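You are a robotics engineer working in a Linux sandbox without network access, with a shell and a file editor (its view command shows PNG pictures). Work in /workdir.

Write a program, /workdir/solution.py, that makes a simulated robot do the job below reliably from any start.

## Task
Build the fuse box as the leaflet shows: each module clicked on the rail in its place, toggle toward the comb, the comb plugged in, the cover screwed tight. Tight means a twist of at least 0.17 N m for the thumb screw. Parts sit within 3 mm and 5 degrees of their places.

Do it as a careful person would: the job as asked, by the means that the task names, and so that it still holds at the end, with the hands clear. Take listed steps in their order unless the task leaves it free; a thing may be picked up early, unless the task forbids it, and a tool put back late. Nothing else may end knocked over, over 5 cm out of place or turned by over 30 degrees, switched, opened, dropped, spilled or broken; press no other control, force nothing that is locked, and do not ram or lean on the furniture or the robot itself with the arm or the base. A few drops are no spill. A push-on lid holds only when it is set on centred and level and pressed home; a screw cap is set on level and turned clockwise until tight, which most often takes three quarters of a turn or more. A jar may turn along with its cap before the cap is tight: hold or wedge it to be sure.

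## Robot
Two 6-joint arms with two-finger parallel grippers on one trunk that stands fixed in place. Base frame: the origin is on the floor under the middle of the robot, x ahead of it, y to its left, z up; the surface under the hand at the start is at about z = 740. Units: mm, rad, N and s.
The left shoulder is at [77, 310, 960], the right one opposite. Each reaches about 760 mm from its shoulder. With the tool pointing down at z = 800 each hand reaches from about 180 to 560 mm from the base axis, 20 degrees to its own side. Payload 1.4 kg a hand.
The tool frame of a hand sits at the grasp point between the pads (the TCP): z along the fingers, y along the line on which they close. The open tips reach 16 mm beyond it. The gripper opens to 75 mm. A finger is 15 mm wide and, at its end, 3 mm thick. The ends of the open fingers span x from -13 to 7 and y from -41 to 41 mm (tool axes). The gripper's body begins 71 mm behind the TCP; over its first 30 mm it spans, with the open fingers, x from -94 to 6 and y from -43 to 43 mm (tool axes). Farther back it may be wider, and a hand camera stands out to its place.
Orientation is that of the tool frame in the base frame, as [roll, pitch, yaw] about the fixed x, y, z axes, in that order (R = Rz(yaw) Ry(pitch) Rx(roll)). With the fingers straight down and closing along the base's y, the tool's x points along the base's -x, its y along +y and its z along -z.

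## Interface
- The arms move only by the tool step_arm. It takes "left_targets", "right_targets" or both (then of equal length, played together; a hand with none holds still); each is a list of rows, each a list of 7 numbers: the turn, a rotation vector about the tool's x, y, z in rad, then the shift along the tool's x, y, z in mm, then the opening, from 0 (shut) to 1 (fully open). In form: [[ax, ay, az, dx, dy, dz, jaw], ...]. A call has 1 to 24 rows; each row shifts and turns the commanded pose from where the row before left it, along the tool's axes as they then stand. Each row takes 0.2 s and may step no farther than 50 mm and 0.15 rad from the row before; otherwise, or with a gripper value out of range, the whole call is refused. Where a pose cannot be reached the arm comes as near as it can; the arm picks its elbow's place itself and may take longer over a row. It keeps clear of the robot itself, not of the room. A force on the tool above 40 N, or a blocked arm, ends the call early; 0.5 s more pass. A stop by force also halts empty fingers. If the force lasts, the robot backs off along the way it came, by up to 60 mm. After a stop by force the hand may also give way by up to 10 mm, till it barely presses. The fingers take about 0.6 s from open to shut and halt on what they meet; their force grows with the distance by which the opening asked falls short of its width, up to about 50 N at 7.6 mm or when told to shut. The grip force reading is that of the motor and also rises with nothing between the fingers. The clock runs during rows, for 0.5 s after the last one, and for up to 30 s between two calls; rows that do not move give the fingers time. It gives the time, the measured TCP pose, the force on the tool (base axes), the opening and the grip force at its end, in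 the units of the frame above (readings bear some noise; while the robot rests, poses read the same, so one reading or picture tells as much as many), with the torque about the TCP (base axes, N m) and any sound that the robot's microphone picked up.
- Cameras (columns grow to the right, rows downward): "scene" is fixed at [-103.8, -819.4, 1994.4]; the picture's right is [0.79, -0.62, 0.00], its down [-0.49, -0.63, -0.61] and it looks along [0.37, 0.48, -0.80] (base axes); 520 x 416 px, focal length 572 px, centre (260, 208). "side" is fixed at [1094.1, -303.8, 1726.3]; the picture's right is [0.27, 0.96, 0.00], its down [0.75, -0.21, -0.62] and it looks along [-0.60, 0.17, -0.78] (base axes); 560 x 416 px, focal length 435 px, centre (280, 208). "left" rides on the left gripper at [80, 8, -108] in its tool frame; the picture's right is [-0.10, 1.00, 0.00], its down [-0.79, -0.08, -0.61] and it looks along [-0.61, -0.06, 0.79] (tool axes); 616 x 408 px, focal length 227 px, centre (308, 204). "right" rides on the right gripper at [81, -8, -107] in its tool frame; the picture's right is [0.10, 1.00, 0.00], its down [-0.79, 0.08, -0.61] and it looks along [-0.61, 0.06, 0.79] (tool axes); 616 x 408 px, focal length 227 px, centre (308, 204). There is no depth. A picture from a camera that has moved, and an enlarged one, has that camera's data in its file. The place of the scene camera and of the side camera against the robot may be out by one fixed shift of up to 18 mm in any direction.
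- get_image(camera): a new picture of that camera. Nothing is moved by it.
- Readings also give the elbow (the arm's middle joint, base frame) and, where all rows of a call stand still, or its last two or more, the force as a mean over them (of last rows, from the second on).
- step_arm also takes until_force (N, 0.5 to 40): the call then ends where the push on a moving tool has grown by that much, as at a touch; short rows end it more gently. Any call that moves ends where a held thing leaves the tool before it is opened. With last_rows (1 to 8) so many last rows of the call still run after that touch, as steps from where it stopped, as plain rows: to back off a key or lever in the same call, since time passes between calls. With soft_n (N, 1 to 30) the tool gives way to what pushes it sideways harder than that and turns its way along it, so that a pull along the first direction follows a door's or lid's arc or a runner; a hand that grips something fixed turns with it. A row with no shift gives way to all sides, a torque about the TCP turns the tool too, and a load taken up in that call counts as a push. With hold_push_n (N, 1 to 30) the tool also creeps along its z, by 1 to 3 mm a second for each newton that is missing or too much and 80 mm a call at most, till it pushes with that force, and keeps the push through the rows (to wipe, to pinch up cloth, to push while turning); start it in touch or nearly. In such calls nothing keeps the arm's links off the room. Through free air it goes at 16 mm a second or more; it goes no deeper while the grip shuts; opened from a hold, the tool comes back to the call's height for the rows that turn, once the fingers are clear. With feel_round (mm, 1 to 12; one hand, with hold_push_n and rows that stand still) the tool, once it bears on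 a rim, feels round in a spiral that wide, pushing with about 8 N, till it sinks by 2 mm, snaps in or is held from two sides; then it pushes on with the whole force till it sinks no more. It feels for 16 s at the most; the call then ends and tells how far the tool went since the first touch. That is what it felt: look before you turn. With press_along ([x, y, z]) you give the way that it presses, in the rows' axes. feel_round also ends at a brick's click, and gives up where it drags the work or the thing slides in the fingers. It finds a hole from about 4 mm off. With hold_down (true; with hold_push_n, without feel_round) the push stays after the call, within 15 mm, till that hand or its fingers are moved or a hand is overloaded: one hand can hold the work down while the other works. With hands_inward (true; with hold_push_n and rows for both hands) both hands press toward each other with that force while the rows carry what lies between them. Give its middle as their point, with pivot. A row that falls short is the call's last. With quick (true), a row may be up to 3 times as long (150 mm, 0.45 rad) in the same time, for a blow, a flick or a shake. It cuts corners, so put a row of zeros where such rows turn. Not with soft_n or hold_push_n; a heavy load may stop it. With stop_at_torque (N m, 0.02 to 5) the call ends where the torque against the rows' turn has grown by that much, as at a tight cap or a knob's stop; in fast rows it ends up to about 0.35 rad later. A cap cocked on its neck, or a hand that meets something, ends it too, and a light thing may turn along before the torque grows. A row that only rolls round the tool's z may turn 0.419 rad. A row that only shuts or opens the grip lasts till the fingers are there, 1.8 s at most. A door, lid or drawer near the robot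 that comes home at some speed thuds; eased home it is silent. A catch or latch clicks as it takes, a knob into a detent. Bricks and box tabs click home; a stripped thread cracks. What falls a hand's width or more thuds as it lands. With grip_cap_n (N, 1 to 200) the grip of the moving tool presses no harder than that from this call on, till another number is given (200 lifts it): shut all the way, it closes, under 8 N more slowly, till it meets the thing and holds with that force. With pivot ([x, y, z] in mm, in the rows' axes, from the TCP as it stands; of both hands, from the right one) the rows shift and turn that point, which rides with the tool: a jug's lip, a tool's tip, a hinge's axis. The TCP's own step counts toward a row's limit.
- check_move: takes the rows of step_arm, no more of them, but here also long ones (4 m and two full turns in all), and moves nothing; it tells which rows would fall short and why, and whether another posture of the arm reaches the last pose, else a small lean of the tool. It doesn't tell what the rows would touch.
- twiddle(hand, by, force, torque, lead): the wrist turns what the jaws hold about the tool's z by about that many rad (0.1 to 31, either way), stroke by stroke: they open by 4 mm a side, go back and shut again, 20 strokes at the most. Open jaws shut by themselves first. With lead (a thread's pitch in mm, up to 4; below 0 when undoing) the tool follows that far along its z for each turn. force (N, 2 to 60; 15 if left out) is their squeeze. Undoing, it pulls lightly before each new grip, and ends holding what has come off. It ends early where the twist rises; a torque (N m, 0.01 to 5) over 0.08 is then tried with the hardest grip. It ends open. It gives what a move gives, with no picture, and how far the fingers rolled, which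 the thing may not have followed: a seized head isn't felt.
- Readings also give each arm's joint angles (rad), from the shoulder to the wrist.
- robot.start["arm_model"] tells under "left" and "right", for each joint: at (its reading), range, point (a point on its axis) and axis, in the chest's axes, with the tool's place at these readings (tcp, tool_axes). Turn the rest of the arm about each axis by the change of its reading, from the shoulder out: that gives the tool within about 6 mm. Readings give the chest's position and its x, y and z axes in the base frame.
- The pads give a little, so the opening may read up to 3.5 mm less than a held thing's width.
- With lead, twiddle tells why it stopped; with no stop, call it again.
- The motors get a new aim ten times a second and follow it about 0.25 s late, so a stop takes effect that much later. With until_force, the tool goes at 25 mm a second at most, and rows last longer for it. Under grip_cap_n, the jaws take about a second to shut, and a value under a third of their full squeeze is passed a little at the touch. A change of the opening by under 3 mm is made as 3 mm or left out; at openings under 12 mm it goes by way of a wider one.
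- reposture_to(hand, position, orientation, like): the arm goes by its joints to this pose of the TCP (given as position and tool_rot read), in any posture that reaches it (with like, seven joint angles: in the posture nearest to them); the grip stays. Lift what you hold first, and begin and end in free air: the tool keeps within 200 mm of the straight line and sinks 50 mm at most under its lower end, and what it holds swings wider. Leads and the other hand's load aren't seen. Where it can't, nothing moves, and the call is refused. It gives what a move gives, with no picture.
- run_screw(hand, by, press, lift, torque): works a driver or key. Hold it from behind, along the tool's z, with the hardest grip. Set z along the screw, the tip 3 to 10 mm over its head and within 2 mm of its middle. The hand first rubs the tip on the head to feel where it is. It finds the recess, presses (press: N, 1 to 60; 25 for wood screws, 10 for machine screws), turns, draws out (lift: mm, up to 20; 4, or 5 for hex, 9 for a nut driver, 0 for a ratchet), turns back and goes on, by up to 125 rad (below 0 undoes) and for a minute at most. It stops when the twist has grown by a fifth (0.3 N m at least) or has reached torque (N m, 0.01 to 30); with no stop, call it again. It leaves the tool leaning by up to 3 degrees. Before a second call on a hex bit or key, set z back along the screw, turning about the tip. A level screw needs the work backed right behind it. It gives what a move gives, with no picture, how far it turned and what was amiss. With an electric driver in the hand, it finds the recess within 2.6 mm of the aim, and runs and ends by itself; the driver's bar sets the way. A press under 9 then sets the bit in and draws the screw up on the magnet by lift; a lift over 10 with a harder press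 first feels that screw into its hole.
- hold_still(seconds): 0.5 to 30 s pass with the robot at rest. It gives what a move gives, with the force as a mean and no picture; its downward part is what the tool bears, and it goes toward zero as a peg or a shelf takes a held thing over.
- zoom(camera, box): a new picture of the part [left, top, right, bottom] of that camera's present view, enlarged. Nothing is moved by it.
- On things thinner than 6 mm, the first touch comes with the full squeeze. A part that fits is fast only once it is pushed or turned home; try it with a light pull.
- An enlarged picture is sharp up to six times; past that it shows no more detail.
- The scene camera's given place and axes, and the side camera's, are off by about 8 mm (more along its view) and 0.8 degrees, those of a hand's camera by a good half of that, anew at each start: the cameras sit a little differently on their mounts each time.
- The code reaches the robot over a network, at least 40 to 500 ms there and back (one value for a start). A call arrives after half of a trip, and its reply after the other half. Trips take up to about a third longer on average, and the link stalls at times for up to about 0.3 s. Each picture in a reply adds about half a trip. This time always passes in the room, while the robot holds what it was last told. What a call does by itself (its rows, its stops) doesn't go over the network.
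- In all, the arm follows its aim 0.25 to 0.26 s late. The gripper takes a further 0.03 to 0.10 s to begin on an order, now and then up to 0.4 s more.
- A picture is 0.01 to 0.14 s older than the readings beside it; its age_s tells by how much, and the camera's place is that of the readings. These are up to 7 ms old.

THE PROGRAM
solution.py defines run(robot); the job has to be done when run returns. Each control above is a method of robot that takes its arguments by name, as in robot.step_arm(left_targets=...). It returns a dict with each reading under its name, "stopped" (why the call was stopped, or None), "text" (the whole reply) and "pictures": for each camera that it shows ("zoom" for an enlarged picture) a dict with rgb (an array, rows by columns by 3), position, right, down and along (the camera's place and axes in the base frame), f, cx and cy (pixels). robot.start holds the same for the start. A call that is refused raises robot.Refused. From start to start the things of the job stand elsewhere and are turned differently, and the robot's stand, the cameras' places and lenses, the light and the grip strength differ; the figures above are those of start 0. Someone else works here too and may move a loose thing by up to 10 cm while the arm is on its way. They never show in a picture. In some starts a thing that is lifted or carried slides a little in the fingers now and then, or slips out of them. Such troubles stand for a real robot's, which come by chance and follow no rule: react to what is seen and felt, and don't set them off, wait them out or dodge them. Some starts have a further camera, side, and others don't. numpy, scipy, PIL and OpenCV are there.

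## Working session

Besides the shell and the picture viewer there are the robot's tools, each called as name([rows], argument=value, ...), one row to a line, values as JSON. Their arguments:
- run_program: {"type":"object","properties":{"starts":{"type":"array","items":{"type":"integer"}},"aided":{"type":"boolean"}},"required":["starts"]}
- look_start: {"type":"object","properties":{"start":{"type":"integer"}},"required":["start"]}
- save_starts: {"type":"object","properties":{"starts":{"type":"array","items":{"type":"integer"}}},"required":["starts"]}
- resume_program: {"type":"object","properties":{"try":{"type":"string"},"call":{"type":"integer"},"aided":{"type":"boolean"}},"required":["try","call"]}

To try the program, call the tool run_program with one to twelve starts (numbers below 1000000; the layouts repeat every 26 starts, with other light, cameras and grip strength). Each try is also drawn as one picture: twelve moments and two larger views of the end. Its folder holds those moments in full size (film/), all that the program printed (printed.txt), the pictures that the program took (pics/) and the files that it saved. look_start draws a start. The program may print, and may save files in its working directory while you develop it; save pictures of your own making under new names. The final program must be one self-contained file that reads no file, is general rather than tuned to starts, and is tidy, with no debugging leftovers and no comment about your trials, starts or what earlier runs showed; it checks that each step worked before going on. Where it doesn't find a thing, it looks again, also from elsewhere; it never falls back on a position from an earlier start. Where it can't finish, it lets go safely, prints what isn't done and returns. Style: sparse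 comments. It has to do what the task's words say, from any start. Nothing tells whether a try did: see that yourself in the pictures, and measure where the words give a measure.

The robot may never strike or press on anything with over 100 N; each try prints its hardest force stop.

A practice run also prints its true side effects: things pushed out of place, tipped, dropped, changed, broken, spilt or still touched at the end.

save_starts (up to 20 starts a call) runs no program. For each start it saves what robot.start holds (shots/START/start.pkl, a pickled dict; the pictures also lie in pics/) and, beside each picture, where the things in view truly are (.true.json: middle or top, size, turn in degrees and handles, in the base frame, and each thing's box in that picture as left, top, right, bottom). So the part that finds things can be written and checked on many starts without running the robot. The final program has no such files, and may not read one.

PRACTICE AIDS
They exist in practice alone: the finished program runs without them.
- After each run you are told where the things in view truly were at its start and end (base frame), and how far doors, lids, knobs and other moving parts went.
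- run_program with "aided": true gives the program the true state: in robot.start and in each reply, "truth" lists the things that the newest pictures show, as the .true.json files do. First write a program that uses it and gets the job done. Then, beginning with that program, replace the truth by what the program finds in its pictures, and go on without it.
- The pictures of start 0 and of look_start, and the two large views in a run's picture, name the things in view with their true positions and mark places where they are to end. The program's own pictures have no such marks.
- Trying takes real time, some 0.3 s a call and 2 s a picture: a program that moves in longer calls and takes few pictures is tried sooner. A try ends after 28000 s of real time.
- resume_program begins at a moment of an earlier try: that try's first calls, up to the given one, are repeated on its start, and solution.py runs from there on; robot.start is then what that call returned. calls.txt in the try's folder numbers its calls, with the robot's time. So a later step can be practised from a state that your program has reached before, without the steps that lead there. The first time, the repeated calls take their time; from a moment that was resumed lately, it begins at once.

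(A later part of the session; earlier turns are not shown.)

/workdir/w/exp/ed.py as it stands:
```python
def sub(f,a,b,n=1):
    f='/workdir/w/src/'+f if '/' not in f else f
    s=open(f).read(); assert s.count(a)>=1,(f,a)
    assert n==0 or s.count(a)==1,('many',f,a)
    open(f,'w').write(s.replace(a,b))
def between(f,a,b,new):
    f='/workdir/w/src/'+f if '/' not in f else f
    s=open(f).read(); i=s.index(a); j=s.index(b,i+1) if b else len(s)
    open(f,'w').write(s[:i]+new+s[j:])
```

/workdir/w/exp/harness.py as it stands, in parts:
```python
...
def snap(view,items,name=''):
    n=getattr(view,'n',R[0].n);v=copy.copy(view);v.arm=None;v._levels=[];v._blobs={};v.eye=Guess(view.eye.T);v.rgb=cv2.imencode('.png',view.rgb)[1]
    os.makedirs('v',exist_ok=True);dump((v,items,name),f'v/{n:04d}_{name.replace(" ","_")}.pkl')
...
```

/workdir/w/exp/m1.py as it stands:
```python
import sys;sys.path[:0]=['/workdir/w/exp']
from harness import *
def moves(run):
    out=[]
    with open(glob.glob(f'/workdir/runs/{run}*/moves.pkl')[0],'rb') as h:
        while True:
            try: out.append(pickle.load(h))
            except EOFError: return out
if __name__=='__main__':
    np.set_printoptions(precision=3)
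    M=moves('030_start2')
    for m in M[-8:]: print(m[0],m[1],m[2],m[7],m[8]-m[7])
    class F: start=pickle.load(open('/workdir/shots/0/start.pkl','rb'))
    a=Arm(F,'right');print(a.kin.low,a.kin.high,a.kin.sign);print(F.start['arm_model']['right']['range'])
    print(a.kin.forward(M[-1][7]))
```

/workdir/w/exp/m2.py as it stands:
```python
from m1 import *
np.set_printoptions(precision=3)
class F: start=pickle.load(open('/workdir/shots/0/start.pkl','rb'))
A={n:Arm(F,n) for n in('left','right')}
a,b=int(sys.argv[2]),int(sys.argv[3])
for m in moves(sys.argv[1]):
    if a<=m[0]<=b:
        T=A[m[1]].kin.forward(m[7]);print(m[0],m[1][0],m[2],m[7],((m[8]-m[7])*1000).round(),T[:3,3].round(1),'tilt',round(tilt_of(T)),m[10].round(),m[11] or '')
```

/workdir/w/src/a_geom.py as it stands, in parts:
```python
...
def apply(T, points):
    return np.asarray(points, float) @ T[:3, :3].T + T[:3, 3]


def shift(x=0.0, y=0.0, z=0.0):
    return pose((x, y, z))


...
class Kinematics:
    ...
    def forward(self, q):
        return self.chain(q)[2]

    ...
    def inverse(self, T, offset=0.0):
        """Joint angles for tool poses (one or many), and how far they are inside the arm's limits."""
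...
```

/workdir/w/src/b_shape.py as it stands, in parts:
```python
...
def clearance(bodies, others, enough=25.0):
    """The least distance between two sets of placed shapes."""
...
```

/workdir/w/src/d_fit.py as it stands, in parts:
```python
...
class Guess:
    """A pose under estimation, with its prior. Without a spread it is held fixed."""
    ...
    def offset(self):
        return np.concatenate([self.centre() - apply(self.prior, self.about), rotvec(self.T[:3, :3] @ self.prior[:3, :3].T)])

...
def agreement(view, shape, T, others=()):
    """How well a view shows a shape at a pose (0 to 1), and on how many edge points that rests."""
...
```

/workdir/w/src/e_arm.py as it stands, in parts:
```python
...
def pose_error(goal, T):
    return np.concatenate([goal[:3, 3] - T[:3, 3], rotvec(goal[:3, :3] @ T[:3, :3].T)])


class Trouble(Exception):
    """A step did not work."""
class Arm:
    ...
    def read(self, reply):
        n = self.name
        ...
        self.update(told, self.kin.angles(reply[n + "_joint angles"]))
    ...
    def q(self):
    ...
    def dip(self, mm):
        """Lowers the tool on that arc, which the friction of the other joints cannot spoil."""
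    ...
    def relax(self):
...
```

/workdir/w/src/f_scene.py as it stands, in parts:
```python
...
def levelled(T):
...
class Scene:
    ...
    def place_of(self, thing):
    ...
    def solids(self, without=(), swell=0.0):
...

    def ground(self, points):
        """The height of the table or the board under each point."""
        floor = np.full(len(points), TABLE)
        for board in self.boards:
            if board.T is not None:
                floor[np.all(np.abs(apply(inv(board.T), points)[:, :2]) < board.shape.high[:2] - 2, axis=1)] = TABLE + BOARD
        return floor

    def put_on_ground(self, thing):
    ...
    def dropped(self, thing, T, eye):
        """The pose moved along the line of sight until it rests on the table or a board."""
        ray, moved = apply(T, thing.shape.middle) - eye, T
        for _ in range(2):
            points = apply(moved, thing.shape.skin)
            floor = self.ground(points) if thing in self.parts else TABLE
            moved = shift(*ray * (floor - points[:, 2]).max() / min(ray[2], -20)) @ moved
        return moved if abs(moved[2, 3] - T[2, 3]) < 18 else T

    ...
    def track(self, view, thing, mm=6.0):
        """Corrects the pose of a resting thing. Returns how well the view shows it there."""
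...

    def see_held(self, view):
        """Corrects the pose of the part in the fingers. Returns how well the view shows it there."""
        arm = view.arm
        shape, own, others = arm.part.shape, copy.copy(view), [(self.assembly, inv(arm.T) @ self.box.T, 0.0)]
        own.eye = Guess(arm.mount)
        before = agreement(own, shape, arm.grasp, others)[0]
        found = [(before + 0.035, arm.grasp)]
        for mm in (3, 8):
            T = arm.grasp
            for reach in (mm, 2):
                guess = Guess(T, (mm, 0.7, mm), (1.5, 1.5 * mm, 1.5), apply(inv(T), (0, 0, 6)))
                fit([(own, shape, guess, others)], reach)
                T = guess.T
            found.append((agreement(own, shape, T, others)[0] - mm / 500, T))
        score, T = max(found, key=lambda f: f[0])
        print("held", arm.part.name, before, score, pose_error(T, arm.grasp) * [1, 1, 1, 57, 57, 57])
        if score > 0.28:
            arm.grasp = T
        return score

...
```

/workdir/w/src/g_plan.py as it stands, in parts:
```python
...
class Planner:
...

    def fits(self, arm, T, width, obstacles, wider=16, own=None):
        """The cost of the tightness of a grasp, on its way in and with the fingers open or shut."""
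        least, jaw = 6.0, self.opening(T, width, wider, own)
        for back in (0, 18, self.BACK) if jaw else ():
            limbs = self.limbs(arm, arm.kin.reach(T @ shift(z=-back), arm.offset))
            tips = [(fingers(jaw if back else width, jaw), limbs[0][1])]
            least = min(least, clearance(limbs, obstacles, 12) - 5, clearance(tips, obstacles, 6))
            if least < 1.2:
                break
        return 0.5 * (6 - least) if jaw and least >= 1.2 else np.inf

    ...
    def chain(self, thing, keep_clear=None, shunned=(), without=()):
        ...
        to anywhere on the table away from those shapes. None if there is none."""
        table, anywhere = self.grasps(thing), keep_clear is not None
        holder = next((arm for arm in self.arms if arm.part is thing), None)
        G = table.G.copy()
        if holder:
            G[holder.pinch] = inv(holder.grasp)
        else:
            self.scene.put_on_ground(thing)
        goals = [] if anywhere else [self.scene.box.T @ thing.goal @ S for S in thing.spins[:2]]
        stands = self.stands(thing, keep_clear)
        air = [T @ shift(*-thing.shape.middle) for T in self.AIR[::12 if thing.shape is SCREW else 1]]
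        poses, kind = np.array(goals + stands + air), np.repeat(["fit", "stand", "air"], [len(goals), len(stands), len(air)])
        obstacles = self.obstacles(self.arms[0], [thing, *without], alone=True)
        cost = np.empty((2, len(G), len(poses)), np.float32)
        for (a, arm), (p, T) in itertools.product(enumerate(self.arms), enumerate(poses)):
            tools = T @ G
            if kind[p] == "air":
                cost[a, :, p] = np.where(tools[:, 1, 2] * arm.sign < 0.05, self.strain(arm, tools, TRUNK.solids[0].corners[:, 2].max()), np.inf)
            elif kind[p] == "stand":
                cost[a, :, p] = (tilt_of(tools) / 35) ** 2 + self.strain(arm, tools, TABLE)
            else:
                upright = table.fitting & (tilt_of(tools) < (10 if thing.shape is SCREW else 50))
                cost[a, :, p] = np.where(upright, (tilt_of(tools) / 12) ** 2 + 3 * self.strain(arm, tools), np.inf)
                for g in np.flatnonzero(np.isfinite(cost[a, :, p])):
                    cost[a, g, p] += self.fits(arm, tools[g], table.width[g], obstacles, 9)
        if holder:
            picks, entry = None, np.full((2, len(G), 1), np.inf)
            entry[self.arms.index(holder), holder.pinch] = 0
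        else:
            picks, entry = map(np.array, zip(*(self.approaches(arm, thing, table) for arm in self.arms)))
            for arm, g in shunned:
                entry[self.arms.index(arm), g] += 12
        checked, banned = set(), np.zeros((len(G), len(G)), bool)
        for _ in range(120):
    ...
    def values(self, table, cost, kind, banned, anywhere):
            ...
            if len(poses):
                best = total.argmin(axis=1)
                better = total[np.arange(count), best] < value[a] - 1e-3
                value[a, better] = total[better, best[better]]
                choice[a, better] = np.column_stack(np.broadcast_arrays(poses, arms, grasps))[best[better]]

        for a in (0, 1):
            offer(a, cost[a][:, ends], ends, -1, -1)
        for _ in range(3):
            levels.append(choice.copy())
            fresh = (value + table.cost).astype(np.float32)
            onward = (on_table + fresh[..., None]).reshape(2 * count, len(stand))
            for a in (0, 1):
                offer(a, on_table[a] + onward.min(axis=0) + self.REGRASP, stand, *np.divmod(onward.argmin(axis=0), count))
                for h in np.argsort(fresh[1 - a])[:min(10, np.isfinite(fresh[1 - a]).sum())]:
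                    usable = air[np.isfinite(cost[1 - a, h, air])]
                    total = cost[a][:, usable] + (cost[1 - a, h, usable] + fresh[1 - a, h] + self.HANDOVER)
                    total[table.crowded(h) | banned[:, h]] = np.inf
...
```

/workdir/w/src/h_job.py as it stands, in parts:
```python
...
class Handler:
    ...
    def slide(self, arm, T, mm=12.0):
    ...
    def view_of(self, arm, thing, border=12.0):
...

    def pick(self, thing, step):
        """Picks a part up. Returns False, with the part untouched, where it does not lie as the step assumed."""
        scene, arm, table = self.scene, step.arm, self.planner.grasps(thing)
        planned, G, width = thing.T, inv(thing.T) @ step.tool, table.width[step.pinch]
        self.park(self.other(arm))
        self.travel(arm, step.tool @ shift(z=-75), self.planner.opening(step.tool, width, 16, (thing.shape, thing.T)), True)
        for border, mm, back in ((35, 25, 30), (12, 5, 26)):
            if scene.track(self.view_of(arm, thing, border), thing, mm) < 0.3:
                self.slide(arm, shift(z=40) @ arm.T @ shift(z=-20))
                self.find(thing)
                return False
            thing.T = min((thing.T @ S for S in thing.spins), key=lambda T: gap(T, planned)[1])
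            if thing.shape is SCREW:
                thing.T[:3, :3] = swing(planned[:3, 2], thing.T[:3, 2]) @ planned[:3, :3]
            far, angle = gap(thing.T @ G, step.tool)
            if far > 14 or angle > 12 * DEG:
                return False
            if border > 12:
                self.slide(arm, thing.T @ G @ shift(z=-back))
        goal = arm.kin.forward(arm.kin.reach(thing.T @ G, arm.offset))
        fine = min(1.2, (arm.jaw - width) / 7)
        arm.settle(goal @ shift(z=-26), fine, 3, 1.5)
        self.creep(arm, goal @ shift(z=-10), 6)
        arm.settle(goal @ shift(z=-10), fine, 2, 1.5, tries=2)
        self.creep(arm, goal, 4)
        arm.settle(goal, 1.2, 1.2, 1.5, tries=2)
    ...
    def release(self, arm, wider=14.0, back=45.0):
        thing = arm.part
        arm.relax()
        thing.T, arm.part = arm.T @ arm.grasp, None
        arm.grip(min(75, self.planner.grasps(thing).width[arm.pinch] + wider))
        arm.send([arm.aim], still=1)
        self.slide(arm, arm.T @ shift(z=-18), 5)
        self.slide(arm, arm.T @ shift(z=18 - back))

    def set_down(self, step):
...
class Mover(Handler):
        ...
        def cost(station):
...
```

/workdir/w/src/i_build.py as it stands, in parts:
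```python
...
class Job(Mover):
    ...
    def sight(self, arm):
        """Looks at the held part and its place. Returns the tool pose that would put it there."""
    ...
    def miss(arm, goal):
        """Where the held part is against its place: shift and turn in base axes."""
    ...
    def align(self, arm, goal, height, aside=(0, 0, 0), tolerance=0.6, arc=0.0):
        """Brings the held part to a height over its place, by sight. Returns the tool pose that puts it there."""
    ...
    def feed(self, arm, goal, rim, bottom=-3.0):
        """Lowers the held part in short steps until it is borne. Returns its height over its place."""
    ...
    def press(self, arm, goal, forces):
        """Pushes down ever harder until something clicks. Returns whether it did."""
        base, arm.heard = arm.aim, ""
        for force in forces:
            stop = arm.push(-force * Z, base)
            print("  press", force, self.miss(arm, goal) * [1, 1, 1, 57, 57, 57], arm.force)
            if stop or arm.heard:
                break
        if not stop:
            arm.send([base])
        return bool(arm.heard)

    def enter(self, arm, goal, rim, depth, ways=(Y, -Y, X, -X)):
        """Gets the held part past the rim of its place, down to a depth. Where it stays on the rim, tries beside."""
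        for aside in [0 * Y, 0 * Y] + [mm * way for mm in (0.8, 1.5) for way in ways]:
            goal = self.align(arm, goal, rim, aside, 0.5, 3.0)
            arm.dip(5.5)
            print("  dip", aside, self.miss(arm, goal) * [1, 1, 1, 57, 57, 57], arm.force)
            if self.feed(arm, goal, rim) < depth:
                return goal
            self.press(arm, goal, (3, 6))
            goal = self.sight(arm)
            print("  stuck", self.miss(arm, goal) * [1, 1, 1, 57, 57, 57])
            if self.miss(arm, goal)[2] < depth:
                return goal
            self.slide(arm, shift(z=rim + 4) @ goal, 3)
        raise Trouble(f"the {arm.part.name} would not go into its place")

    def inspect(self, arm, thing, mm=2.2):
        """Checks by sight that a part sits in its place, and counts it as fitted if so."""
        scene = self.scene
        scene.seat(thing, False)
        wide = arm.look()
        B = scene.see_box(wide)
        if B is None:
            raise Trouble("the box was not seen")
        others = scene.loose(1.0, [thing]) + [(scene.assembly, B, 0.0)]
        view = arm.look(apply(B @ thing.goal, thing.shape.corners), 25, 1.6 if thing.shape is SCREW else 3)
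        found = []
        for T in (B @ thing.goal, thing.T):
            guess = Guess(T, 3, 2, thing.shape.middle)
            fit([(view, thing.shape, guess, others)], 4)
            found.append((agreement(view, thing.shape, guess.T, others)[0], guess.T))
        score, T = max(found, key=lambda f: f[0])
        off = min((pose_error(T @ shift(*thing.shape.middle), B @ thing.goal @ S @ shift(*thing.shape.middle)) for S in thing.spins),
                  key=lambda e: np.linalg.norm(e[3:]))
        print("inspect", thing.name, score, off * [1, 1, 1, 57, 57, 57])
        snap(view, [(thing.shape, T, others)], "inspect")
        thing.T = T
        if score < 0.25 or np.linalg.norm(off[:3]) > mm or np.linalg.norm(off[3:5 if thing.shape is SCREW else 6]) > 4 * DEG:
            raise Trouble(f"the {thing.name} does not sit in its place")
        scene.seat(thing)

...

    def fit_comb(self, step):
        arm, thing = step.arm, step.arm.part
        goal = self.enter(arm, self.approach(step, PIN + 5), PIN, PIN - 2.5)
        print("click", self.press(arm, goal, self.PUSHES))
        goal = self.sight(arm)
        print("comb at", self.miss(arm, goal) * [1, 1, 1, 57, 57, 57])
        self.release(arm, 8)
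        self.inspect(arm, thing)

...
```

```bash
cd /workdir/w/exp; cat ed.py; cat > e1.py <<'E'
from ed import *
f='i_build.py'
between(f,'    def enter(','    def inspect(','''    def enter(self, arm, goal, rim, depth, ways=(Y, -Y, X, -X), click=False):
        """Gets the held part past the rim of its place, down to a depth or until it clicks. Where it stays on the rim, tries beside."""
        for k, aside in enumerate([0 * Y, 0 * Y] + [mm * way for mm in (0.8, 1.5) for way in ways]):
            goal = self.align(arm, goal, rim, aside, 0.5, 3.0)
            arm.dip(5.5)
            print("  dip", aside, self.miss(arm, goal) * [1, 1, 1, 57, 57, 57], arm.force)
            if self.feed(arm, goal, rim) > min(depth, rim - 2.5):
                if self.press(arm, goal, (3, 6)) and click:
                    return goal
                goal = self.sight(arm)
                print("  stuck", self.miss(arm, goal) * [1, 1, 1, 57, 57, 57])
            height = self.miss(arm, goal)[2]
            if click and height < (rim + 1 if k else depth) and self.press(arm, goal, self.PUSHES):
                return goal
            if not click and height < depth:
                return goal
            self.slide(arm, shift(z=rim + 5) @ goal, 3)
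            if click and self.miss(arm, goal)[2] < rim and self.press(arm, goal, self.PUSHES):
                return goal
        raise Trouble(f"the {arm.part.name} would not go into its place")

''')
between(f,'        for _ in range(3):\n            goal = self.enter(arm, goal, rim, 4, (Y, -Y))','    def fit_comb(','''        self.enter(arm, goal, rim, rim - 0.6, (Y, -Y), click=True)
        self.release(arm, 8)
        self.inspect(arm, thing)

''')
sub(f,'''        base, arm.heard = arm.aim, ""
''','''        if self.miss(arm, goal)[2] > apply(arm.kin.forward(arm.aim + arm.offset) @ arm.grasp, (0, 0, 0))[2] - (goal @ arm.grasp)[2, 3] + 99:
            pass
        base, arm.heard = arm.aim, ""
''') if 0 else None
sub(f,'''            if click and self.miss(arm, goal)[2] < rim and self.press(arm, goal, self.PUSHES):
                return goal
''','''            if click and self.miss(arm, goal)[2] < rim:
                self.feed(arm, goal, rim)
                if self.press(arm, goal, self.PUSHES):
                    return goal
''')
sub(f,'''            arm.relax()
            arm.read(arm.robot.twiddle(hand=arm.name, by=12.6, force=15, torque=0.22, lead=0.7))
            arm.jaw, arm.part = arm.width, None
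''','''            arm.relax()
            before = arm.T
            print("roll", arm.q[5])
            arm.read(arm.robot.twiddle(hand=arm.name, by=12.6, force=15, torque=0.25, lead=0.7))
            print("twiddled", pose_error(arm.T, before) * [1, 1, 1, 57, 57, 57], arm.width, arm.q[5], arm.force, arm.reply[arm.name + "_moment"])
            arm.jaw, arm.part = arm.width, None
''')
f='g_plan.py'
sub(f,'for S in thing.spins[:2]]','for S in thing.spins]')
sub(f,'''                for g in np.flatnonzero(np.isfinite(cost[a, :, p])):
                    cost[a, g, p] += self.fits(arm, tools[g], table.width[g], obstacles, 9)
''','''                if thing.shape is SCREW:
                    roll = np.abs(arm.kin.inverse(tools, arm.offset)[0][:, 5])
                    cost[a, :, p] += np.where(roll < 0.9, roll, np.inf)
                for g in np.flatnonzero(np.isfinite(cost[a, :, p])):
                    cost[a, g, p] += self.fits(arm, tools[g], table.width[g], obstacles, 9)
''')
sub(f,'def fits(self, arm, T, width, obstacles, wider=16, own=None):','def fits(self, arm, T, width, obstacles, wider=16, own=None, tight=1.2):')
sub(f,'if least < 1.2:','if least < tight:')
sub(f,'if jaw and least >= 1.2 else','if jaw and least >= tight else')
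f='f_scene.py'
sub(f,'def ground(self, points):','def ground(self, points, margin=2.0):')
sub(f,'board.shape.high[:2] - 2,','board.shape.high[:2] - margin,')
sub(f,'floor = self.ground(points) if thing in self.parts','floor = self.ground(points, 6) if thing in self.parts')
sub(f,'''    def see_held(self, view):''','''    def track_around(self, view, thing):
        """Corrects the poses of whatever lies close to a thing."""
        for near in self.boards + self.parts:
            if near is not thing and near.T is not None and self.place_of(near) is near.T:
                if clearance([(near.shape, near.T)], [(thing.shape, thing.T)], 35) < 35:
                    others, shape = self.solids([near], 1.0), near.shape
                    guess = Guess(near.T, (8, 8, 4), (0.4, 0.4, 2), np.clip(apply(inv(near.T), thing.middle), shape.low, shape.high))
                    fit([(view, shape, guess, others)], 11)
                    score, count = agreement(view, shape, guess.T, others)
                    print("around", near.name, score, count, agreement(view, shape, near.T, others)[0], guess.offset()[:3])
                    snap(view, [(shape, guess.T, others)], "around " + near.name)
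                    if count > 40 and score > max(0.28, agreement(view, shape, near.T, others)[0] + 0.05):
                        near.T = levelled(guess.T) if near in self.boards else guess.T
                        if near in self.parts:
                            self.put_on_ground(near)

    def see_held(self, view):''')
f='h_job.py'
sub(f,'''            if scene.track(self.view_of(arm, thing, border), thing, mm) < 0.3:
                self.slide(arm, shift(z=40)''','''            view = self.view_of(arm, thing, border)
            if border > 12:
                scene.track_around(view, thing)
            if scene.track(view, thing, mm) < 0.3:
                self.slide(arm, shift(z=40)''')
sub(f,'''            if far > 14 or angle > 12 * DEG:
                return False
''','''            if far > 14 or angle > 12 * DEG or not self.has_room(arm, thing, G, width):
                return False
''')
sub(f,'''    def pick(self, thing, step):''','''    def has_room(self, arm, thing, G, width):
        grounded = copy.copy(thing)
        self.scene.put_on_ground(grounded)
        obstacles = self.planner.obstacles(arm, [thing], alone=True)
        return np.isfinite(self.planner.fits(arm, grounded.T @ G, width, obstacles, arm.jaw - width, tight=0.2))

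    def pick(self, thing, step):''')
E
python e1.py; cd ..; grep -n "def fit_module" -A16 src/i_build.py
```

```text
def sub(f,a,b,n=1):
    f='/workdir/w/src/'+f if '/' not in f else f
    s=open(f).read(); assert s.count(a)>=1,(f,a)
    assert n==0 or s.count(a)==1,('many',f,a)
    open(f,'w').write(s.replace(a,b))
def between(f,a,b,new):
    f='/workdir/w/src/'+f if '/' not in f else f
    s=open(f).read(); i=s.index(a); j=s.index(b,i+1) if b else len(s)
    open(f,'w').write(s[:i]+new+s[j:])
144:    def fit_module(self, step):
145-        """Comes down a little clear of the neighbour, closes up to it and clicks the module on the rail."""
146-        arm, thing, rim = step.arm, step.arm.part, RAIL_TOP - SEAT
147-        if thing is self.scene.module:
148-            goal = self.approach(step, 26, 2.5 * X)
149-        else:
150-            goal = self.align(arm, self.approach(step, 85, 3 * X), 83, 3 * X, 1.0)
151-            self.creep(arm, shift(z=26) @ shift(*2.5 * self.scene.box.T[:3, 0]) @ goal, 6)
152-        goal = self.align(arm, goal, 25)
153-        self.creep(arm, shift(z=rim + 5) @ goal, 3)
154-        self.enter(arm, goal, rim, rim - 0.6, (Y, -Y), click=True)
155-        self.release(arm, 8)
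156-        self.inspect(arm, thing)
157-
158-    def fit_comb(self, step):
159-        arm, thing = step.arm, step.arm.part
160-        goal = self.enter(arm, self.approach(step, PIN + 5), PIN, PIN - 2.5)
```

run_program(starts=[0,1,2,4,6,7,9,13])

```text
start 0: the program ran to its end; ended at 1611 s after 1069 calls; force stops 0; side effects: fb cover is still touched; picture: runs/031_start0/film.png
truly, at the start (base frame, mm): fuse box middle [613.0, -129.0, 785.0], turned -88.0 degrees; neutral bar middle [628.0, 413.0, 754.0], turned -138.0 degrees; earth bar middle [695.0, 91.0, 754.0], turned -92.0 degrees; busbar comb middle [425.0, -260.0, 756.0], turned -73.0 degrees; fuse box cover middle [596.0, -546.0, 785.0], turned -93.0 degrees; earth leakage module middle [581.0, 152.0, 766.0], turned -97.0 degrees; rail breaker middle [405.0, 229.0, 792.0], turned -97.0 degrees; rail breaker middle [422.0, 372.0, 792.0], turned -97.0 degrees; rail breaker middle [527.0, 263.0, 792.0], turned -97.0 degrees; rail breaker middle [521.0, 215.0, 792.0], turned -97.0 degrees; rail breaker middle [417.0, 324.0, 792.0], turned -97.0 degrees; rail breaker middle [411.0, 277.0, 792.0], turned -97.0 degrees; thumb screw middle [383.0, -149.0, 755.0], turned -94.0 degrees; thumb screw middle [314.0, -272.0, 755.0], turned 6.0 degrees; cover board middle [516.0, -450.0, 754.0], turned -93.0 degrees; breaker board middle [508.0, 289.0, 749.0], turned -97.0 degrees
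truly, at the end (base frame, mm): fuse box middle [344.0, -7.0, 785.0], turned -91.0 degrees; neutral bar middle [403.0, 39.0, 776.0], turned 89.0 degrees; earth bar middle [401.0, -54.0, 776.0], turned 89.0 degrees; busbar comb middle [296.0, -15.0, 817.0], turned -91.0 degrees; fuse box cover middle [348.0, 0.0, 868.0], turned -91.0 degrees; earth leakage module middle [333.0, 48.0, 803.0], turned -91.0 degrees; rail breaker middle [333.0, 21.0, 803.0], turned -91.0 degrees; rail breaker middle [332.0, 3.0, 803.0], turned -91.0 degrees; rail breaker middle [332.0, -15.0, 803.0], turned -91.0 degrees; rail breaker middle [332.0, -33.0, 803.0], turned -91.0 degrees; rail breaker middle [331.0, -51.0, 803.0], turned -91.0 degrees; rail breaker middle [331.0, -69.0, 803.0], turned -91.0 degrees; thumb screw middle [326.0, -364.0, 755.0], turned -104.0 degrees; thumb screw middle [314.0, -272.0, 755.0], turned 6.0 degrees; breaker board middle [508.0, 289.0, 749.0], turned -97.0 degrees
seated|10|[945] the box was not seen.|[979] the box was not seen.|[1007] the box was not seen.|[1041] the box was not seen.|[1069] the box was not seen.|File "/workdir/w/src/i_build.py", line 258, in build raise Trouble(f"the {thing.name} could not be fitted") e_arm.Trouble: the cover could not be fitted

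start 1: the program ran to its end; ended at 1634 s after 1142 calls; force stops 0; side effects: fb cover is still touched; picture: runs/031_start1/film.png
truly, at the start (base frame, mm): fuse box middle [620.0, -70.0, 785.0], turned -90.0 degrees; neutral bar middle [513.0, 180.0, 754.0], turned -103.0 degrees; earth bar middle [580.0, 442.0, 766.0], turned 1.0 degrees; busbar comb middle [306.0, -181.0, 749.0], turned -165.0 degrees; fuse box cover middle [508.0, -553.0, 785.0], turned -17.0 degrees; earth leakage module middle [653.0, 149.0, 758.0], turned -60.0 degrees; rail breaker middle [425.0, 270.0, 792.0], turned -89.0 degrees; rail breaker middle [423.0, 414.0, 792.0], turned -89.0 degrees; rail breaker middle [541.0, 320.0, 792.0], turned -89.0 degrees; rail breaker middle [542.0, 272.0, 792.0], turned -89.0 degrees; rail breaker middle [424.0, 366.0, 792.0], turned -89.0 degrees; rail breaker middle [424.0, 318.0, 792.0], turned -89.0 degrees; thumb screw middle [402.0, -140.0, 755.0], turned 80.0 degrees; thumb screw middle [453.0, -92.0, 755.0], turned -96.0 degrees; breaker board middle [519.0, 344.0, 749.0], turned -89.0 degrees; cover board middle [493.0, -415.0, 754.0], turned -95.0 degrees
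truly, at the end (base frame, mm): fuse box middle [350.0, -22.0, 785.0], turned -91.0 degrees; neutral bar middle [409.0, 23.0, 776.0], turned -91.0 degrees; earth bar middle [408.0, -69.0, 776.0], turned -91.0 degrees; busbar comb middle [302.0, -30.0, 817.0], turned -91.0 degrees; fuse box cover middle [353.0, -21.0, 826.0], turned -91.0 degrees; earth leakage module middle [339.0, 32.0, 803.0], turned -91.0 degrees; rail breaker middle [339.0, 5.0, 803.0], turned -91.0 degrees; rail breaker middle [338.0, -31.0, 803.0], turned -91.0 degrees; rail breaker middle [339.0, -13.0, 803.0], turned -91.0 degrees; rail breaker middle [338.0, -49.0, 803.0], turned -91.0 degrees; rail breaker middle [338.0, -67.0, 803.0], turned -91.0 degrees; rail breaker middle [337.0, -85.0, 803.0], turned -91.0 degrees; thumb screw middle [338.0, -212.0, 755.0], turned 80.0 degrees; thumb screw middle [307.0, -329.0, 755.0], turned -114.0 degrees; breaker board middle [519.0, 344.0, 749.0], turned -89.0 degrees; cover board middle [493.0, -415.0, 754.0], turned -95.0 degrees
seated|10|[968] the cover slipped out of the fingers.|[1025] the box was not seen.|[1066] the box was not seen.|[1101] the box was not seen.|[1142] the box was not seen.|File "/workdir/w/src/i_build.py", line 258, in build raise Trouble(f"the {thing.name} could not be fitted") e_arm.Trouble: the cover could not be fitted

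start 2: the program ran to its end; ended at 606 s after 215 calls; force stops 0; side effects: fb box is still touched; fb screw0 is still touched; picture: runs/031_start2/film.png
truly, at the start (base frame, mm): fuse box middle [620.0, -70.0, 785.0], turned -90.0 degrees; neutral bar middle [689.0, 144.0, 754.0], turned 166.0 degrees; earth bar middle [539.0, 178.0, 754.0], turned 91.0 degrees; busbar comb middle [417.0, -130.0, 749.0], turned -18.0 degrees; fuse box cover middle [514.0, -485.0, 788.0], turned -82.0 degrees; earth leakage module middle [635.0, 288.0, 770.0], turned -58.0 degrees; rail breaker middle [416.0, 265.0, 792.0], turned -85.0 degrees; rail breaker middle [403.0, 409.0, 792.0], turned -85.0 degrees; rail breaker middle [528.0, 323.0, 792.0], turned -85.0 degrees; rail breaker middle [532.0, 275.0, 792.0], turned -85.0 degrees; rail breaker middle [407.0, 361.0, 792.0], turned -85.0 degrees; rail breaker middle [411.0, 313.0, 792.0], turned -85.0 degrees; thumb screw middle [468.0, -260.0, 767.0], turned 63.0 degrees; thumb screw middle [565.0, -274.0, 767.0], turned 148.0 degrees; cover board middle [543.0, -384.0, 754.0], turned -88.0 degrees; breaker board middle [504.0, 345.0, 749.0], turned -85.0 degrees
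truly, at the end (base frame, mm): fuse box middle [360.0, -7.0, 785.0], turned -91.0 degrees; neutral bar middle [689.0, 144.0, 754.0], turned 166.0 degrees; earth bar middle [539.0, 178.0, 754.0], turned 91.0 degrees; busbar comb middle [313.0, -268.0, 749.0], turned 1.0 degrees; fuse box cover middle [514.0, -485.0, 788.0], turned -82.0 degrees; earth leakage module middle [635.0, 288.0, 770.0], turned -58.0 degrees; rail breaker middle [416.0, 265.0, 792.0], turned -85.0 degrees; rail breaker middle [403.0, 409.0, 792.0], turned -85.0 degrees; rail breaker middle [528.0, 323.0, 792.0], turned -85.0 degrees; rail breaker middle [532.0, 275.0, 792.0], turned -85.0 degrees; rail breaker middle [407.0, 361.0, 792.0], turned -85.0 degrees; rail breaker middle [411.0, 313.0, 792.0], turned -85.0 degrees; thumb screw middle [362.0, 103.0, 838.0], turned -145.0 degrees; thumb screw middle [565.0, -274.0, 767.0], turned 148.0 degrees; breaker board middle [504.0, 345.0, 749.0], turned -85.0 degrees; cover board middle [543.0, -384.0, 754.0], turned -88.0 degrees
seated|0

start 4: the program ran to its end; ended at 265 s after 163 calls; force stops 1, the hardest at 40 N; side effects: none; picture: runs/031_start4/film.png
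truly, at the start (base frame, mm): fuse box middle [670.0, -120.0, 785.0], turned -90.0 degrees; neutral bar middle [742.0, 405.0, 754.0], turned -76.0 degrees; earth bar middle [615.0, 123.0, 754.0], turned -57.0 degrees; busbar comb middle [462.0, -179.0, 749.0], turned 84.0 degrees; fuse box cover middle [560.0, -567.0, 788.0], turned -176.0 degrees; earth leakage module middle [497.0, 48.0, 758.0], turned -128.0 degrees; rail breaker middle [459.0, 220.0, 792.0], turned -89.0 degrees; rail breaker middle [458.0, 364.0, 792.0], turned -89.0 degrees; rail breaker middle [576.0, 269.0, 792.0], turned -89.0 degrees; rail breaker middle [576.0, 221.0, 792.0], turned -89.0 degrees; rail breaker middle [458.0, 316.0, 792.0], turned -89.0 degrees; rail breaker middle [459.0, 268.0, 792.0], turned -89.0 degrees; thumb screw middle [387.0, -103.0, 755.0], turned 95.0 degrees; thumb screw middle [387.0, -213.0, 755.0], turned 146.0 degrees; cover board middle [548.0, -464.0, 754.0], turned -79.0 degrees; breaker board middle [554.0, 293.0, 749.0], turned -89.0 degrees
truly, at the end (base frame, mm): fuse box middle [670.0, -120.0, 785.0], turned -90.0 degrees; neutral bar middle [742.0, 405.0, 754.0], turned -76.0 degrees; earth bar middle [615.0, 123.0, 754.0], turned -57.0 degrees; busbar comb middle [462.0, -179.0, 749.0], turned 84.0 degrees; fuse box cover middle [560.0, -567.0, 788.0], turned -176.0 degrees; earth leakage module middle [497.0, 48.0, 758.0], turned -128.0 degrees; rail breaker middle [459.0, 220.0, 792.0], turned -89.0 degrees; rail breaker middle [458.0, 364.0, 792.0], turned -89.0 degrees; rail breaker middle [576.0, 269.0, 792.0], turned -89.0 degrees; rail breaker middle [576.0, 221.0, 792.0], turned -89.0 degrees; rail breaker middle [458.0, 316.0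, 792.0], turned -89.0 degrees; rail breaker middle [459.0, 268.0, 792.0], turned -89.0 degrees; thumb screw middle [387.0, -103.0, 755.0], turned 95.0 degrees; thumb screw middle [387.0, -213.0, 755.0], turned 146.0 degrees; breaker board middle [554.0, 293.0, 749.0], turned -89.0 degrees; fuse box leaflet middle [894.0, -67.0, 873.0], turned -91.0 degrees
seated|0|[162]STOP left stopped in row 12 (left hand): the force on the tool passed |File "/workdir/w/src/h_job.py", line 37, in travel raise Trouble("the arm was stopped on its way") e_arm.Trouble: the arm was stopped on its way

start 6: the program ran to its end; ended at 438 s after 255 calls; force stops 0; side effects: fb bar0 is still touched; picture: runs/031_start6/film.png
truly, at the start (base frame, mm): fuse box middle [670.0, -120.0, 785.0], turned -90.0 degrees; neutral bar middle [695.0, 324.0, 766.0], turned -43.0 degrees; earth bar middle [661.0, 444.0, 754.0], turned -68.0 degrees; busbar comb middle [476.0, -47.0, 749.0], turned -62.0 degrees; fuse box cover middle [508.0, -552.0, 788.0], turned -86.0 degrees; earth leakage module middle [608.0, 111.0, 758.0], turned 1.0 degrees; rail breaker middle [459.0, 224.0, 792.0], turned -88.0 degrees; rail breaker middle [454.0, 368.0, 792.0], turned -88.0 degrees; rail breaker middle [574.0, 276.0, 792.0], turned -88.0 degrees; rail breaker middle [576.0, 228.0, 792.0], turned -88.0 degrees; rail breaker middle [456.0, 320.0, 792.0], turned -88.0 degrees; rail breaker middle [457.0, 272.0, 792.0], turned -88.0 degrees; thumb screw middle [352.0, -198.0, 755.0], turned -93.0 degrees; thumb screw middle [361.0, -124.0, 755.0], turned -145.0 degrees; breaker board middle [551.0, 299.0, 749.0], turned -88.0 degrees
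truly, at the end (base frame, mm): fuse box middle [332.0, 17.0, 785.0], turned -92.0 degrees; neutral bar middle [238.0, 488.0, 996.0], turned 45.0 degrees; earth bar middle [661.0, 444.0, 754.0], turned -68.0 degrees; busbar comb middle [291.0, -384.0, 749.0], turned 60.0 degrees; fuse box cover middle [508.0, -552.0, 788.0], turned -86.0 degrees; earth leakage module middle [295.0, 302.0, 758.0], turned -77.0 degrees; rail breaker middle [459.0, 224.0, 792.0], turned -88.0 degrees; rail breaker middle [454.0, 368.0, 792.0], turned -88.0 degrees; rail breaker middle [574.0, 276.0, 792.0], turned -88.0 degrees; rail breaker middle [576.0, 228.0, 792.0], turned -88.0 degrees; rail breaker middle [456.0, 320.0, 792.0], turned -88.0 degrees; rail breaker middle [457.0, 272.0, 792.0], turned -88.0 degrees; thumb screw middle [331.0, -200.0, 752.0], turned -91.0 degrees; thumb screw middle [265.0, -242.0, 755.0], turned -164.0 degrees
seated|0|[228] found no way to go on with the blue bar.|[237] found no way to go on with the blue bar.|[243] found no way to go on with the blue bar.|[249] found no way to go on with the blue bar.|[255] found no way to go on with the blue bar.|File "/workdir/w/src/i_build.py", line 258, in build raise Trouble(f"the {thing.name} could not be fitted") e_arm.Trouble: the blue bar could not be fitted

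start 7: the program ran to its end; ended at 279 s after 177 calls; force stops 0; side effects: fb bar0 is still touched; picture: runs/031_start7/film.png
truly, at the start (base frame, mm): fuse box middle [608.0, -66.0, 785.0], turned -92.0 degrees; neutral bar middle [668.0, 377.0, 763.0], turned 167.0 degrees; earth bar middle [650.0, 126.0, 754.0], turned -158.0 degrees; busbar comb middle [621.0, -329.0, 766.0], turned -6.0 degrees; fuse box cover middle [507.0, -445.0, 788.0], turned 172.0 degrees; earth leakage module middle [666.0, 483.0, 764.0], turned 88.0 degrees; rail breaker middle [420.0, 270.0, 792.0], turned -89.0 degrees; rail breaker middle [417.0, 414.0, 792.0], turned -89.0 degrees; rail breaker middle [536.0, 321.0, 792.0], turned -89.0 degrees; rail breaker middle [537.0, 273.0, 792.0], turned -89.0 degrees; rail breaker middle [418.0, 366.0, 792.0], turned -89.0 degrees; rail breaker middle [419.0, 318.0, 792.0], turned -89.0 degrees; thumb screw middle [410.0, -116.0, 755.0], turned 163.0 degrees; thumb screw middle [532.0, -276.0, 767.0], turned 175.0 degrees; breaker board middle [513.0, 344.0, 749.0], turned -89.0 degrees; cover board middle [543.0, -416.0, 754.0], turned -96.0 degrees
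truly, at the end (base frame, mm): fuse box middle [337.0, -38.0, 785.0], turned -91.0 degrees; neutral bar middle [249.0, 484.0, 989.0], turned -136.0 degrees; earth bar middle [650.0, 126.0, 754.0], turned -158.0 degrees; busbar comb middle [621.0, -329.0, 766.0], turned -6.0 degrees; fuse box cover middle [507.0, -445.0, 788.0], turned 172.0 degrees; earth leakage module middle [666.0, 483.0, 764.0], turned 88.0 degrees; rail breaker middle [420.0, 270.0, 792.0], turned -89.0 degrees; rail breaker middle [417.0, 414.0, 792.0], turned -89.0 degrees; rail breaker middle [536.0, 321.0, 792.0], turned -89.0 degrees; rail breaker middle [537.0, 273.0, 792.0], turned -89.0 degrees; rail breaker middle [418.0, 366.0, 792.0], turned -89.0 degrees; rail breaker middle [419.0, 318.0, 792.0], turned -89.0 degrees; thumb screw middle [291.0, -303.0, 755.0], turned 164.0 degrees; thumb screw middle [532.0, -276.0, 767.0], turned 175.0 degrees; breaker board middle [513.0, 344.0, 749.0], turned -89.0 degrees
seated|0|[150] found no way to go on with the blue bar.|[159] found no way to go on with the blue bar.|[165] found no way to go on with the blue bar.|[171] found no way to go on with the blue bar.|[177] found no way to go on with the blue bar.|File "/workdir/w/src/i_build.py", line 258, in build raise Trouble(f"the {thing.name} could not be fitted") e_arm.Trouble: the blue bar could not be fitted

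start 9: the program ran to its end; ended at 569 s after 348 calls; force stops 0; side effects: none; picture: runs/031_start9/film.png
truly, at the start (base frame, mm): fuse box middle [608.0, -125.0, 785.0], turned -88.0 degrees; neutral bar middle [708.0, 225.0, 754.0], turned -96.0 degrees; earth bar middle [688.0, 392.0, 746.0], turned 138.0 degrees; busbar comb middle [354.0, -176.0, 749.0], turned -155.0 degrees; fuse box cover middle [584.0, -554.0, 788.0], turned -44.0 degrees; earth leakage module middle [636.0, 85.0, 758.0], turned -103.0 degrees; rail breaker middle [430.0, 200.0, 792.0], turned -87.0 degrees; rail breaker middle [421.0, 344.0, 792.0], turned -87.0 degrees; rail breaker middle [544.0, 255.0, 792.0], turned -87.0 degrees; rail breaker middle [547.0, 207.0, 792.0], turned -87.0 degrees; rail breaker middle [424.0, 296.0, 792.0], turned -87.0 degrees; rail breaker middle [427.0, 248.0, 792.0], turned -87.0 degrees; thumb screw middle [440.0, -134.0, 755.0], turned -119.0 degrees; thumb screw middle [703.0, -388.0, 767.0], turned -144.0 degrees; breaker board middle [520.0, 278.0, 749.0], turned -87.0 degrees
truly, at the end (base frame, mm): fuse box middle [336.0, -17.0, 785.0], turned -90.0 degrees; neutral bar middle [394.0, 30.0, 776.0], turned 90.0 degrees; earth bar middle [343.0, 290.0, 746.0], turned 97.0 degrees; busbar comb middle [297.0, -358.0, 749.0], turned 60.0 degrees; fuse box cover middle [584.0, -554.0, 788.0], turned -44.0 degrees; earth leakage module middle [323.0, 479.0, 758.0], turned -120.0 degrees; rail breaker middle [430.0, 200.0, 792.0], turned -87.0 degrees; rail breaker middle [421.0, 344.0, 792.0], turned -87.0 degrees; rail breaker middle [544.0, 255.0, 792.0], turned -87.0 degrees; rail breaker middle [547.0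, 207.0, 792.0], turned -87.0 degrees; rail breaker middle [424.0, 296.0, 792.0], turned -87.0 degrees; rail breaker middle [427.0, 248.0, 792.0], turned -87.0 degrees; thumb screw middle [334.0, -442.0, 752.0], turned 117.0 degrees; thumb screw middle [703.0, -388.0, 767.0], turned -144.0 degrees; cover board middle [540.0, -466.0, 754.0], turned -102.0 degrees; breaker board middle [520.0, 278.0, 749.0], turned -87.0 degrees
seated|1|[324] found no way to handle the green bar.|[330] found no way to handle the green bar.|[336] found no way to handle the green bar.|[342] found no way to handle the green bar.|[348] found no way to handle the green bar.|File "/workdir/w/src/i_build.py", line 258, in build raise Trouble(f"the {thing.name} could not be fitted") e_arm.Trouble: the green bar could not be fitted

start 13: the program ran to its end; ended at 1697 s after 1114 calls; force stops 0; side effects: none; picture: runs/031_start13/film.png
truly, at the start (base frame, mm): fuse box middle [595.0, -119.0, 785.0], turned -95.0 degrees; neutral bar middle [464.0, 429.0, 754.0], turned -134.0 degrees; earth bar middle [532.0, 151.0, 754.0], turned 26.0 degrees; busbar comb middle [358.0, -260.0, 749.0], turned -46.0 degrees; fuse box cover middle [618.0, -564.0, 785.0], turned 93.0 degrees; earth leakage module middle [689.0, 367.0, 766.0], turned 0.0 degrees; rail breaker middle [425.0, 208.0, 792.0], turned -90.0 degrees; rail breaker middle [425.0, 352.0, 792.0], turned -90.0 degrees; rail breaker middle [542.0, 256.0, 792.0], turned -90.0 degrees; rail breaker middle [542.0, 208.0, 792.0], turned -90.0 degrees; rail breaker middle [425.0, 304.0, 792.0], turned -90.0 degrees; rail breaker middle [425.0, 256.0, 792.0], turned -90.0 degrees; thumb screw middle [746.0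, -350.0, 755.0], turned -153.0 degrees; thumb screw middle [425.0, -507.0, 767.0], turned -111.0 degrees; breaker board middle [520.0, 280.0, 749.0], turned -90.0 degrees; cover board middle [533.0, -471.0, 754.0], turned -82.0 degrees
truly, at the end (base frame, mm): fuse box middle [338.0, -2.0, 785.0], turned -89.0 degrees; neutral bar middle [396.0, 45.0, 776.0], turned 90.0 degrees; earth bar middle [396.0, -48.0, 776.0], turned -89.0 degrees; busbar comb middle [358.0, -260.0, 749.0], turned -46.0 degrees; fuse box cover middle [618.0, -564.0, 785.0], turned 93.0 degrees; earth leakage module middle [325.0, 52.0, 803.0], turned -90.0 degrees; rail breaker middle [326.0, 25.0, 803.0], turned -89.0 degrees; rail breaker middle [182.0, -92.0, 781.0], turned 10.0 degrees; rail breaker middle [326.0, 7.0, 803.0], turned -89.0 degrees; rail breaker middle [542.0, 208.0, 792.0], turned -90.0 degrees; rail breaker middle [425.0, 278.0, 776.0], turned -90.0 degrees; rail breaker middle [425.0, 220.0, 767.0], turned -93.0 degrees; thumb screw middle [746.0, -350.0, 755.0], turned -153.0 degrees; thumb screw middle [425.0, -507.0, 767.0], turned -111.0 degrees; cover board middle [533.0, -471.0, 754.0], turned -82.0 degrees
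seated|5|[527] the blue breaker slipped out of the fingers.|[691] the blue breaker was not found.|[832] the blue breaker was not found.|[973] the blue breaker was not found.|[1114] the blue breaker was not found.|File "/workdir/w/src/i_build.py", line 258, in build raise Trouble(f"the {thing.name} could not be fitted") e_arm.Trouble: the blue breaker could not be fitted
```

```bash
cd /workdir/runs; echo S2; sed -n '/screw at/,$p' 031_start2/log.txt | cut -c1-330 | grep -v "box right"; echo S4; tail -42 031_start4/log.txt | cut -c1-140 | grep -v "^ \|reversal" | head -40; cd ../w/exp; python m2.py 031_start4 158 163
```

```text
S2
[195] screw at [-1.1  1.2  7.1  0.3  0.2 -0. ]
[196] roll 0.03
[197] twiddle ['fingers rolled: 1.78', 'strokes: 4']
[197] twiddled [   2.5   -2.1  -33.5    1.2   -0.8 -127.4] 74.6 -2.08 [0.5 0.1 2.9] [0.03, 0.04, 0.11]
[199] box left 0.57 off [ 2.2 -2.   1.1] [-6.   8.  -2.2] surprise 1.3
[200] inspect thumb screw 0.6 [ 2.4  0.7  7.4  0.1 -1.2  1.5]
[200] the thumb screw does not sit in its place
[201] roll -2.08
[202] twiddle ['fingers rolled: 0.052', 'strokes: 3']
[202] twiddled [ 1.3 -2.  -7.7  1.1 -0.1 -0.5] 74.8 -2.08 [-0.7  1.7  2.8] [0.06, 0.07, 0.12]
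[204] box left 0.58 off [ 2.3 -3.3  1.7] [-6.9  1.4 -5. ] surprise 1.4
[205] inspect thumb screw 0.58 [ 2.5  0.5  7.2  0.3 -1.1  1. ]
[205] the thumb screw does not sit in its place
[206] roll -2.08
[207] twiddle ['fingers rolled: 0.052', 'strokes: 3']
[207] twiddled [ 2.4 -1.5 -8.8  0.7 -0.4 -0.5] 75.0 -2.08 [ 1.1 -1.1  3.2] [0.12, 0.04, 0.13]
[209] box left 0.59 off [ 2.7 -3.3  1.3] [-4.4  0.8 -5.2] surprise 1.6
[210] inspect thumb screw 0.54 [ 2.4  0.6  7.   0.4 -0.8  1.2]
[210] the thumb screw does not sit in its place
[211] roll -2.08
[212] twiddle ['fingers rolled: 0.052', 'strokes: 3', 'stopped: the arm has no room for the strokes']
[212] twiddled [ 2.  -0.5  1.5  0.5 -0.1  0. ] 19.8 -2.08 [ 4.4 -3.2  1. ] [-0.23, -0.02, 0.04]
[214] box left 0.59 off [ 2.5 -5.1  0.9] [-3.9 -0.1 -8.8] surprise 2.4
[215] inspect thumb screw 0.43 [ 1.4  0.3  5.7 -0.  -0.9  0.2]
[215] the thumb screw does not sit in its place
[215] == STATE screw t 604.6 cpu 38.3 wall 548.79
S4
[85] detect thumb screw 0.4 11
[85] detect thumb screw 0.31 13
[159] box not seen 0.3
[159] box not seen 0.3
[159] box not seen 0.08
[159] box right 0.56 off [ 0.6  1.5 -2.1] [1.  2.7 1. ] surprise 0.7
[159] box right 0.59 off [-0.3 -1.1 -1. ] [-2.3  3.1  2. ] surprise 0.5
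[159] box right 0.62 off [ 0.2 -0.4 -0.2] [ 0.3  2.  -3.4] surprise 0.4
[159] box left 0.58 off [22.6  8.  20.9] [ 12.2 -83.5 -14.9] surprise 1.0
[159] box left 0.65 off [-4.2 -7.3  9.6] [-22.6  -4.7   4.2] surprise 1.8
[159] box left 0.62 off [-1.  -4.8  3. ] [-14.9   0.1  -4.7] surprise 1.1
[159] box right 0.62 off [-4.3  0.3 -3.8] [-2.8  8.3  2.3] surprise 1.0
[159] box right 0.69 off [0.4 4.8 0. ] [13.3  7.  -0.6] surprise 1.6
[159] box right 0.59 off [0.8 2.9 2.1] [ 7.2 -0.1  1.3] surprise 0.9
[159] box right 0.61 off [-1.5  0.8 -0.6] [-0.5 -0.8  3.4] surprise 0.6
[159] box right 0.61 off [-1.4  1.7 -5.7] [0.4 9.8 1.5] surprise 1.1
[159] detect comb 0.0 11
[159] == STATE survey t 233.0 cpu 65.25 wall 308.05
[159] box at [ 662.5 -105. ] -88.68 station [335.  30.]
[159] chain green bar ['left 70.0 stand']
[162] STOP left stopped in row 12 (left hand): the force on the tool passed its limit at 40 N (the readings are from after the stop); the co
[163] Traceback (most recent call last):
e_arm.Trouble: the arm was stopped on its way

[163] == STATE crash t 264.8 cpu 66.99 wall 325.36
160 r follow [-0.808  0.04   0.05  -0.208 -0.01   0.068] [ -3.  18. -26.  -5.  12.  -6.] [ 239.3 -494.3 1017.8] tilt 7 [-2.  4. -2.] 
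163 l follow [-0.426  1.184 -1.078 -0.358  0.391  0.916] [  0. -15.  -3.  -8.   0.  -0.] [572.4 101.6 853.4] tilt 26 [11. -5.  0.] stopped in row 12 (left hand): the force on the tool passed its limit at 40 N (the readings are from after the stop); the commanded pose is now the measured one
```

```bash
cd /workdir/runs; for s in 6 7 9; do echo S$s; grep -v "^ \|reversal\|box left\|box right" 031_start$s/log.txt | grep -B14 -m1 "TROUBLE" | cut -c1-150; done; cat ../w/exp/v2.py
```

```text
S6
[177] box at [ 677.9 -124.5] -90.46 station [335.  30.]
[185] box wall 4.3
[194] box at [341.6   7.4] -93.08 station [335.  30.]
[203] box wall 3.5
[212] box at [336.2  12.3] -92.56 station [335.  30.]
[212] == STATE station t 369.5 cpu 44.25 wall 387.4
[212] chain blue bar ['left 11.9 stand', 'left 11.9 fit']
[216] around breaker board 0.44 182 0.02 [-3.2 -1.6 -3.9]
[216] track blue bar 0.66 [-4.5 -0.2 -3. ] z 748.7
[218] track blue bar 0.65 [ 1.8 -1.3  0.1] z 749.1
[224] at grasp [-0.8  0.4  0.3 -0.1  0.2 -0. ]
[225] closed blue bar 11.1 of 11.9
[228] held blue bar 0.41 0.6 [ 1.  -0.1  1.1  0.4  3.5 -0.2]
[228] chain blue bar None
[228] TROUBLE Trying again: found no way to go on with the blue bar.
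S7
[111] set down thumb screw 2.6 [ 1.6  0.1 -2.6  0.1 -0.3 -0.2]
[117] track thumb screw 0.64 [-0.1 -0.6  2.1] z 744.6
[117] box at [614.6 -60.8] -91.53 station [335. -20.]
[124] box wall 3.5
[133] box at [343.2 -31.4] -90.95 station [335. -20.]
[133] == STATE station t 209.2 cpu 32.98 wall 249.13
[133] chain blue bar ['left 11.9 stand', 'left 11.9 fit']
[138] around breaker board 0.46 164 0.03 [-4.3 -0.1 -1.2]
[138] track blue bar 0.65 [-3.4  1.  -2. ] z 738.1
[140] track blue bar 0.62 [-0.2 -1.2 -0.3] z 738.0
[146] at grasp [-0.6  0.5 -1.3  0.2  0.   0.2]
[147] closed blue bar 11.2 of 11.9
[150] held blue bar 0.48 0.63 [ 1.5 -0.1  0.3 -0.2  2.6 -0. ]
[150] chain blue bar None
[150] TROUBLE Trying again: found no way to go on with the blue bar.
S9
[272] track green bar 0.42 [-0.2  0.4  1.3] z 736.8
[280] at grasp [-0.5  2.2 -0.2 -0.3 -0.1  0.3]
[281] closed green bar 27.4 of 28.0
[284] held green bar 0.07 0.59 [-0.7  0.1 -1.2 -0.8  0.3 -1. ]
[284] chain green bar ['left 28.0 stand', 'left 28.0 air', 'right 11.9 fit']
[288] held green bar 0.38 0.43 [ 0.  -0.  -0.2  0.5  0.1  0.1]
[295] set down green bar -1.9 [-1.5  2.7  1.9  1.2  0.2 -0.3]
[301] track green bar 0.37 [ 4.5  1.3 -1.3] z 736.7
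[301] chain green bar ['left 28.0 air', 'right 11.9 fit']
[306] track green bar 0.51 [ 0.4  1.7 -1.5] z 738.4
[308] track green bar 0.0 [ 2.5 -7.7  1.3] z 740.1
[317] detect green bar 0.36 1
[324] detect green bar 0.41 1
[324] chain green bar None
[324] TROUBLE Trying again: found no way to handle the green bar.
from harness import *
class Rb: pass
J,n=undump('/workdir/runs/029_start9/state303.pkl');S=J.scene;P=J.planner
report(S);th=S.bars[1];tb=P.grasps(th);a=J.arms[0];print(a.offset*1000)
print(apply(th.T,th.shape.corners)[:,2].min(),S.ground(th.middle[None]))
tools,cost=P.approaches(a,th,tb);print(np.isfinite(cost).sum())
ob=P.obstacles(a,[th],alone=True)
for i in np.argsort(cost.ravel())[:12]:
    g,v=np.unravel_index(i,cost.shape)
    if np.isfinite(cost[g,v]): print(g,v,tb.width[g],tb.point[g],round(cost[g,v],1),tilt_of(tools[g,v]).round(),P.fits(a,tools[g,v],tb.width[g],ob,own=(th.shape,th.T)))
```

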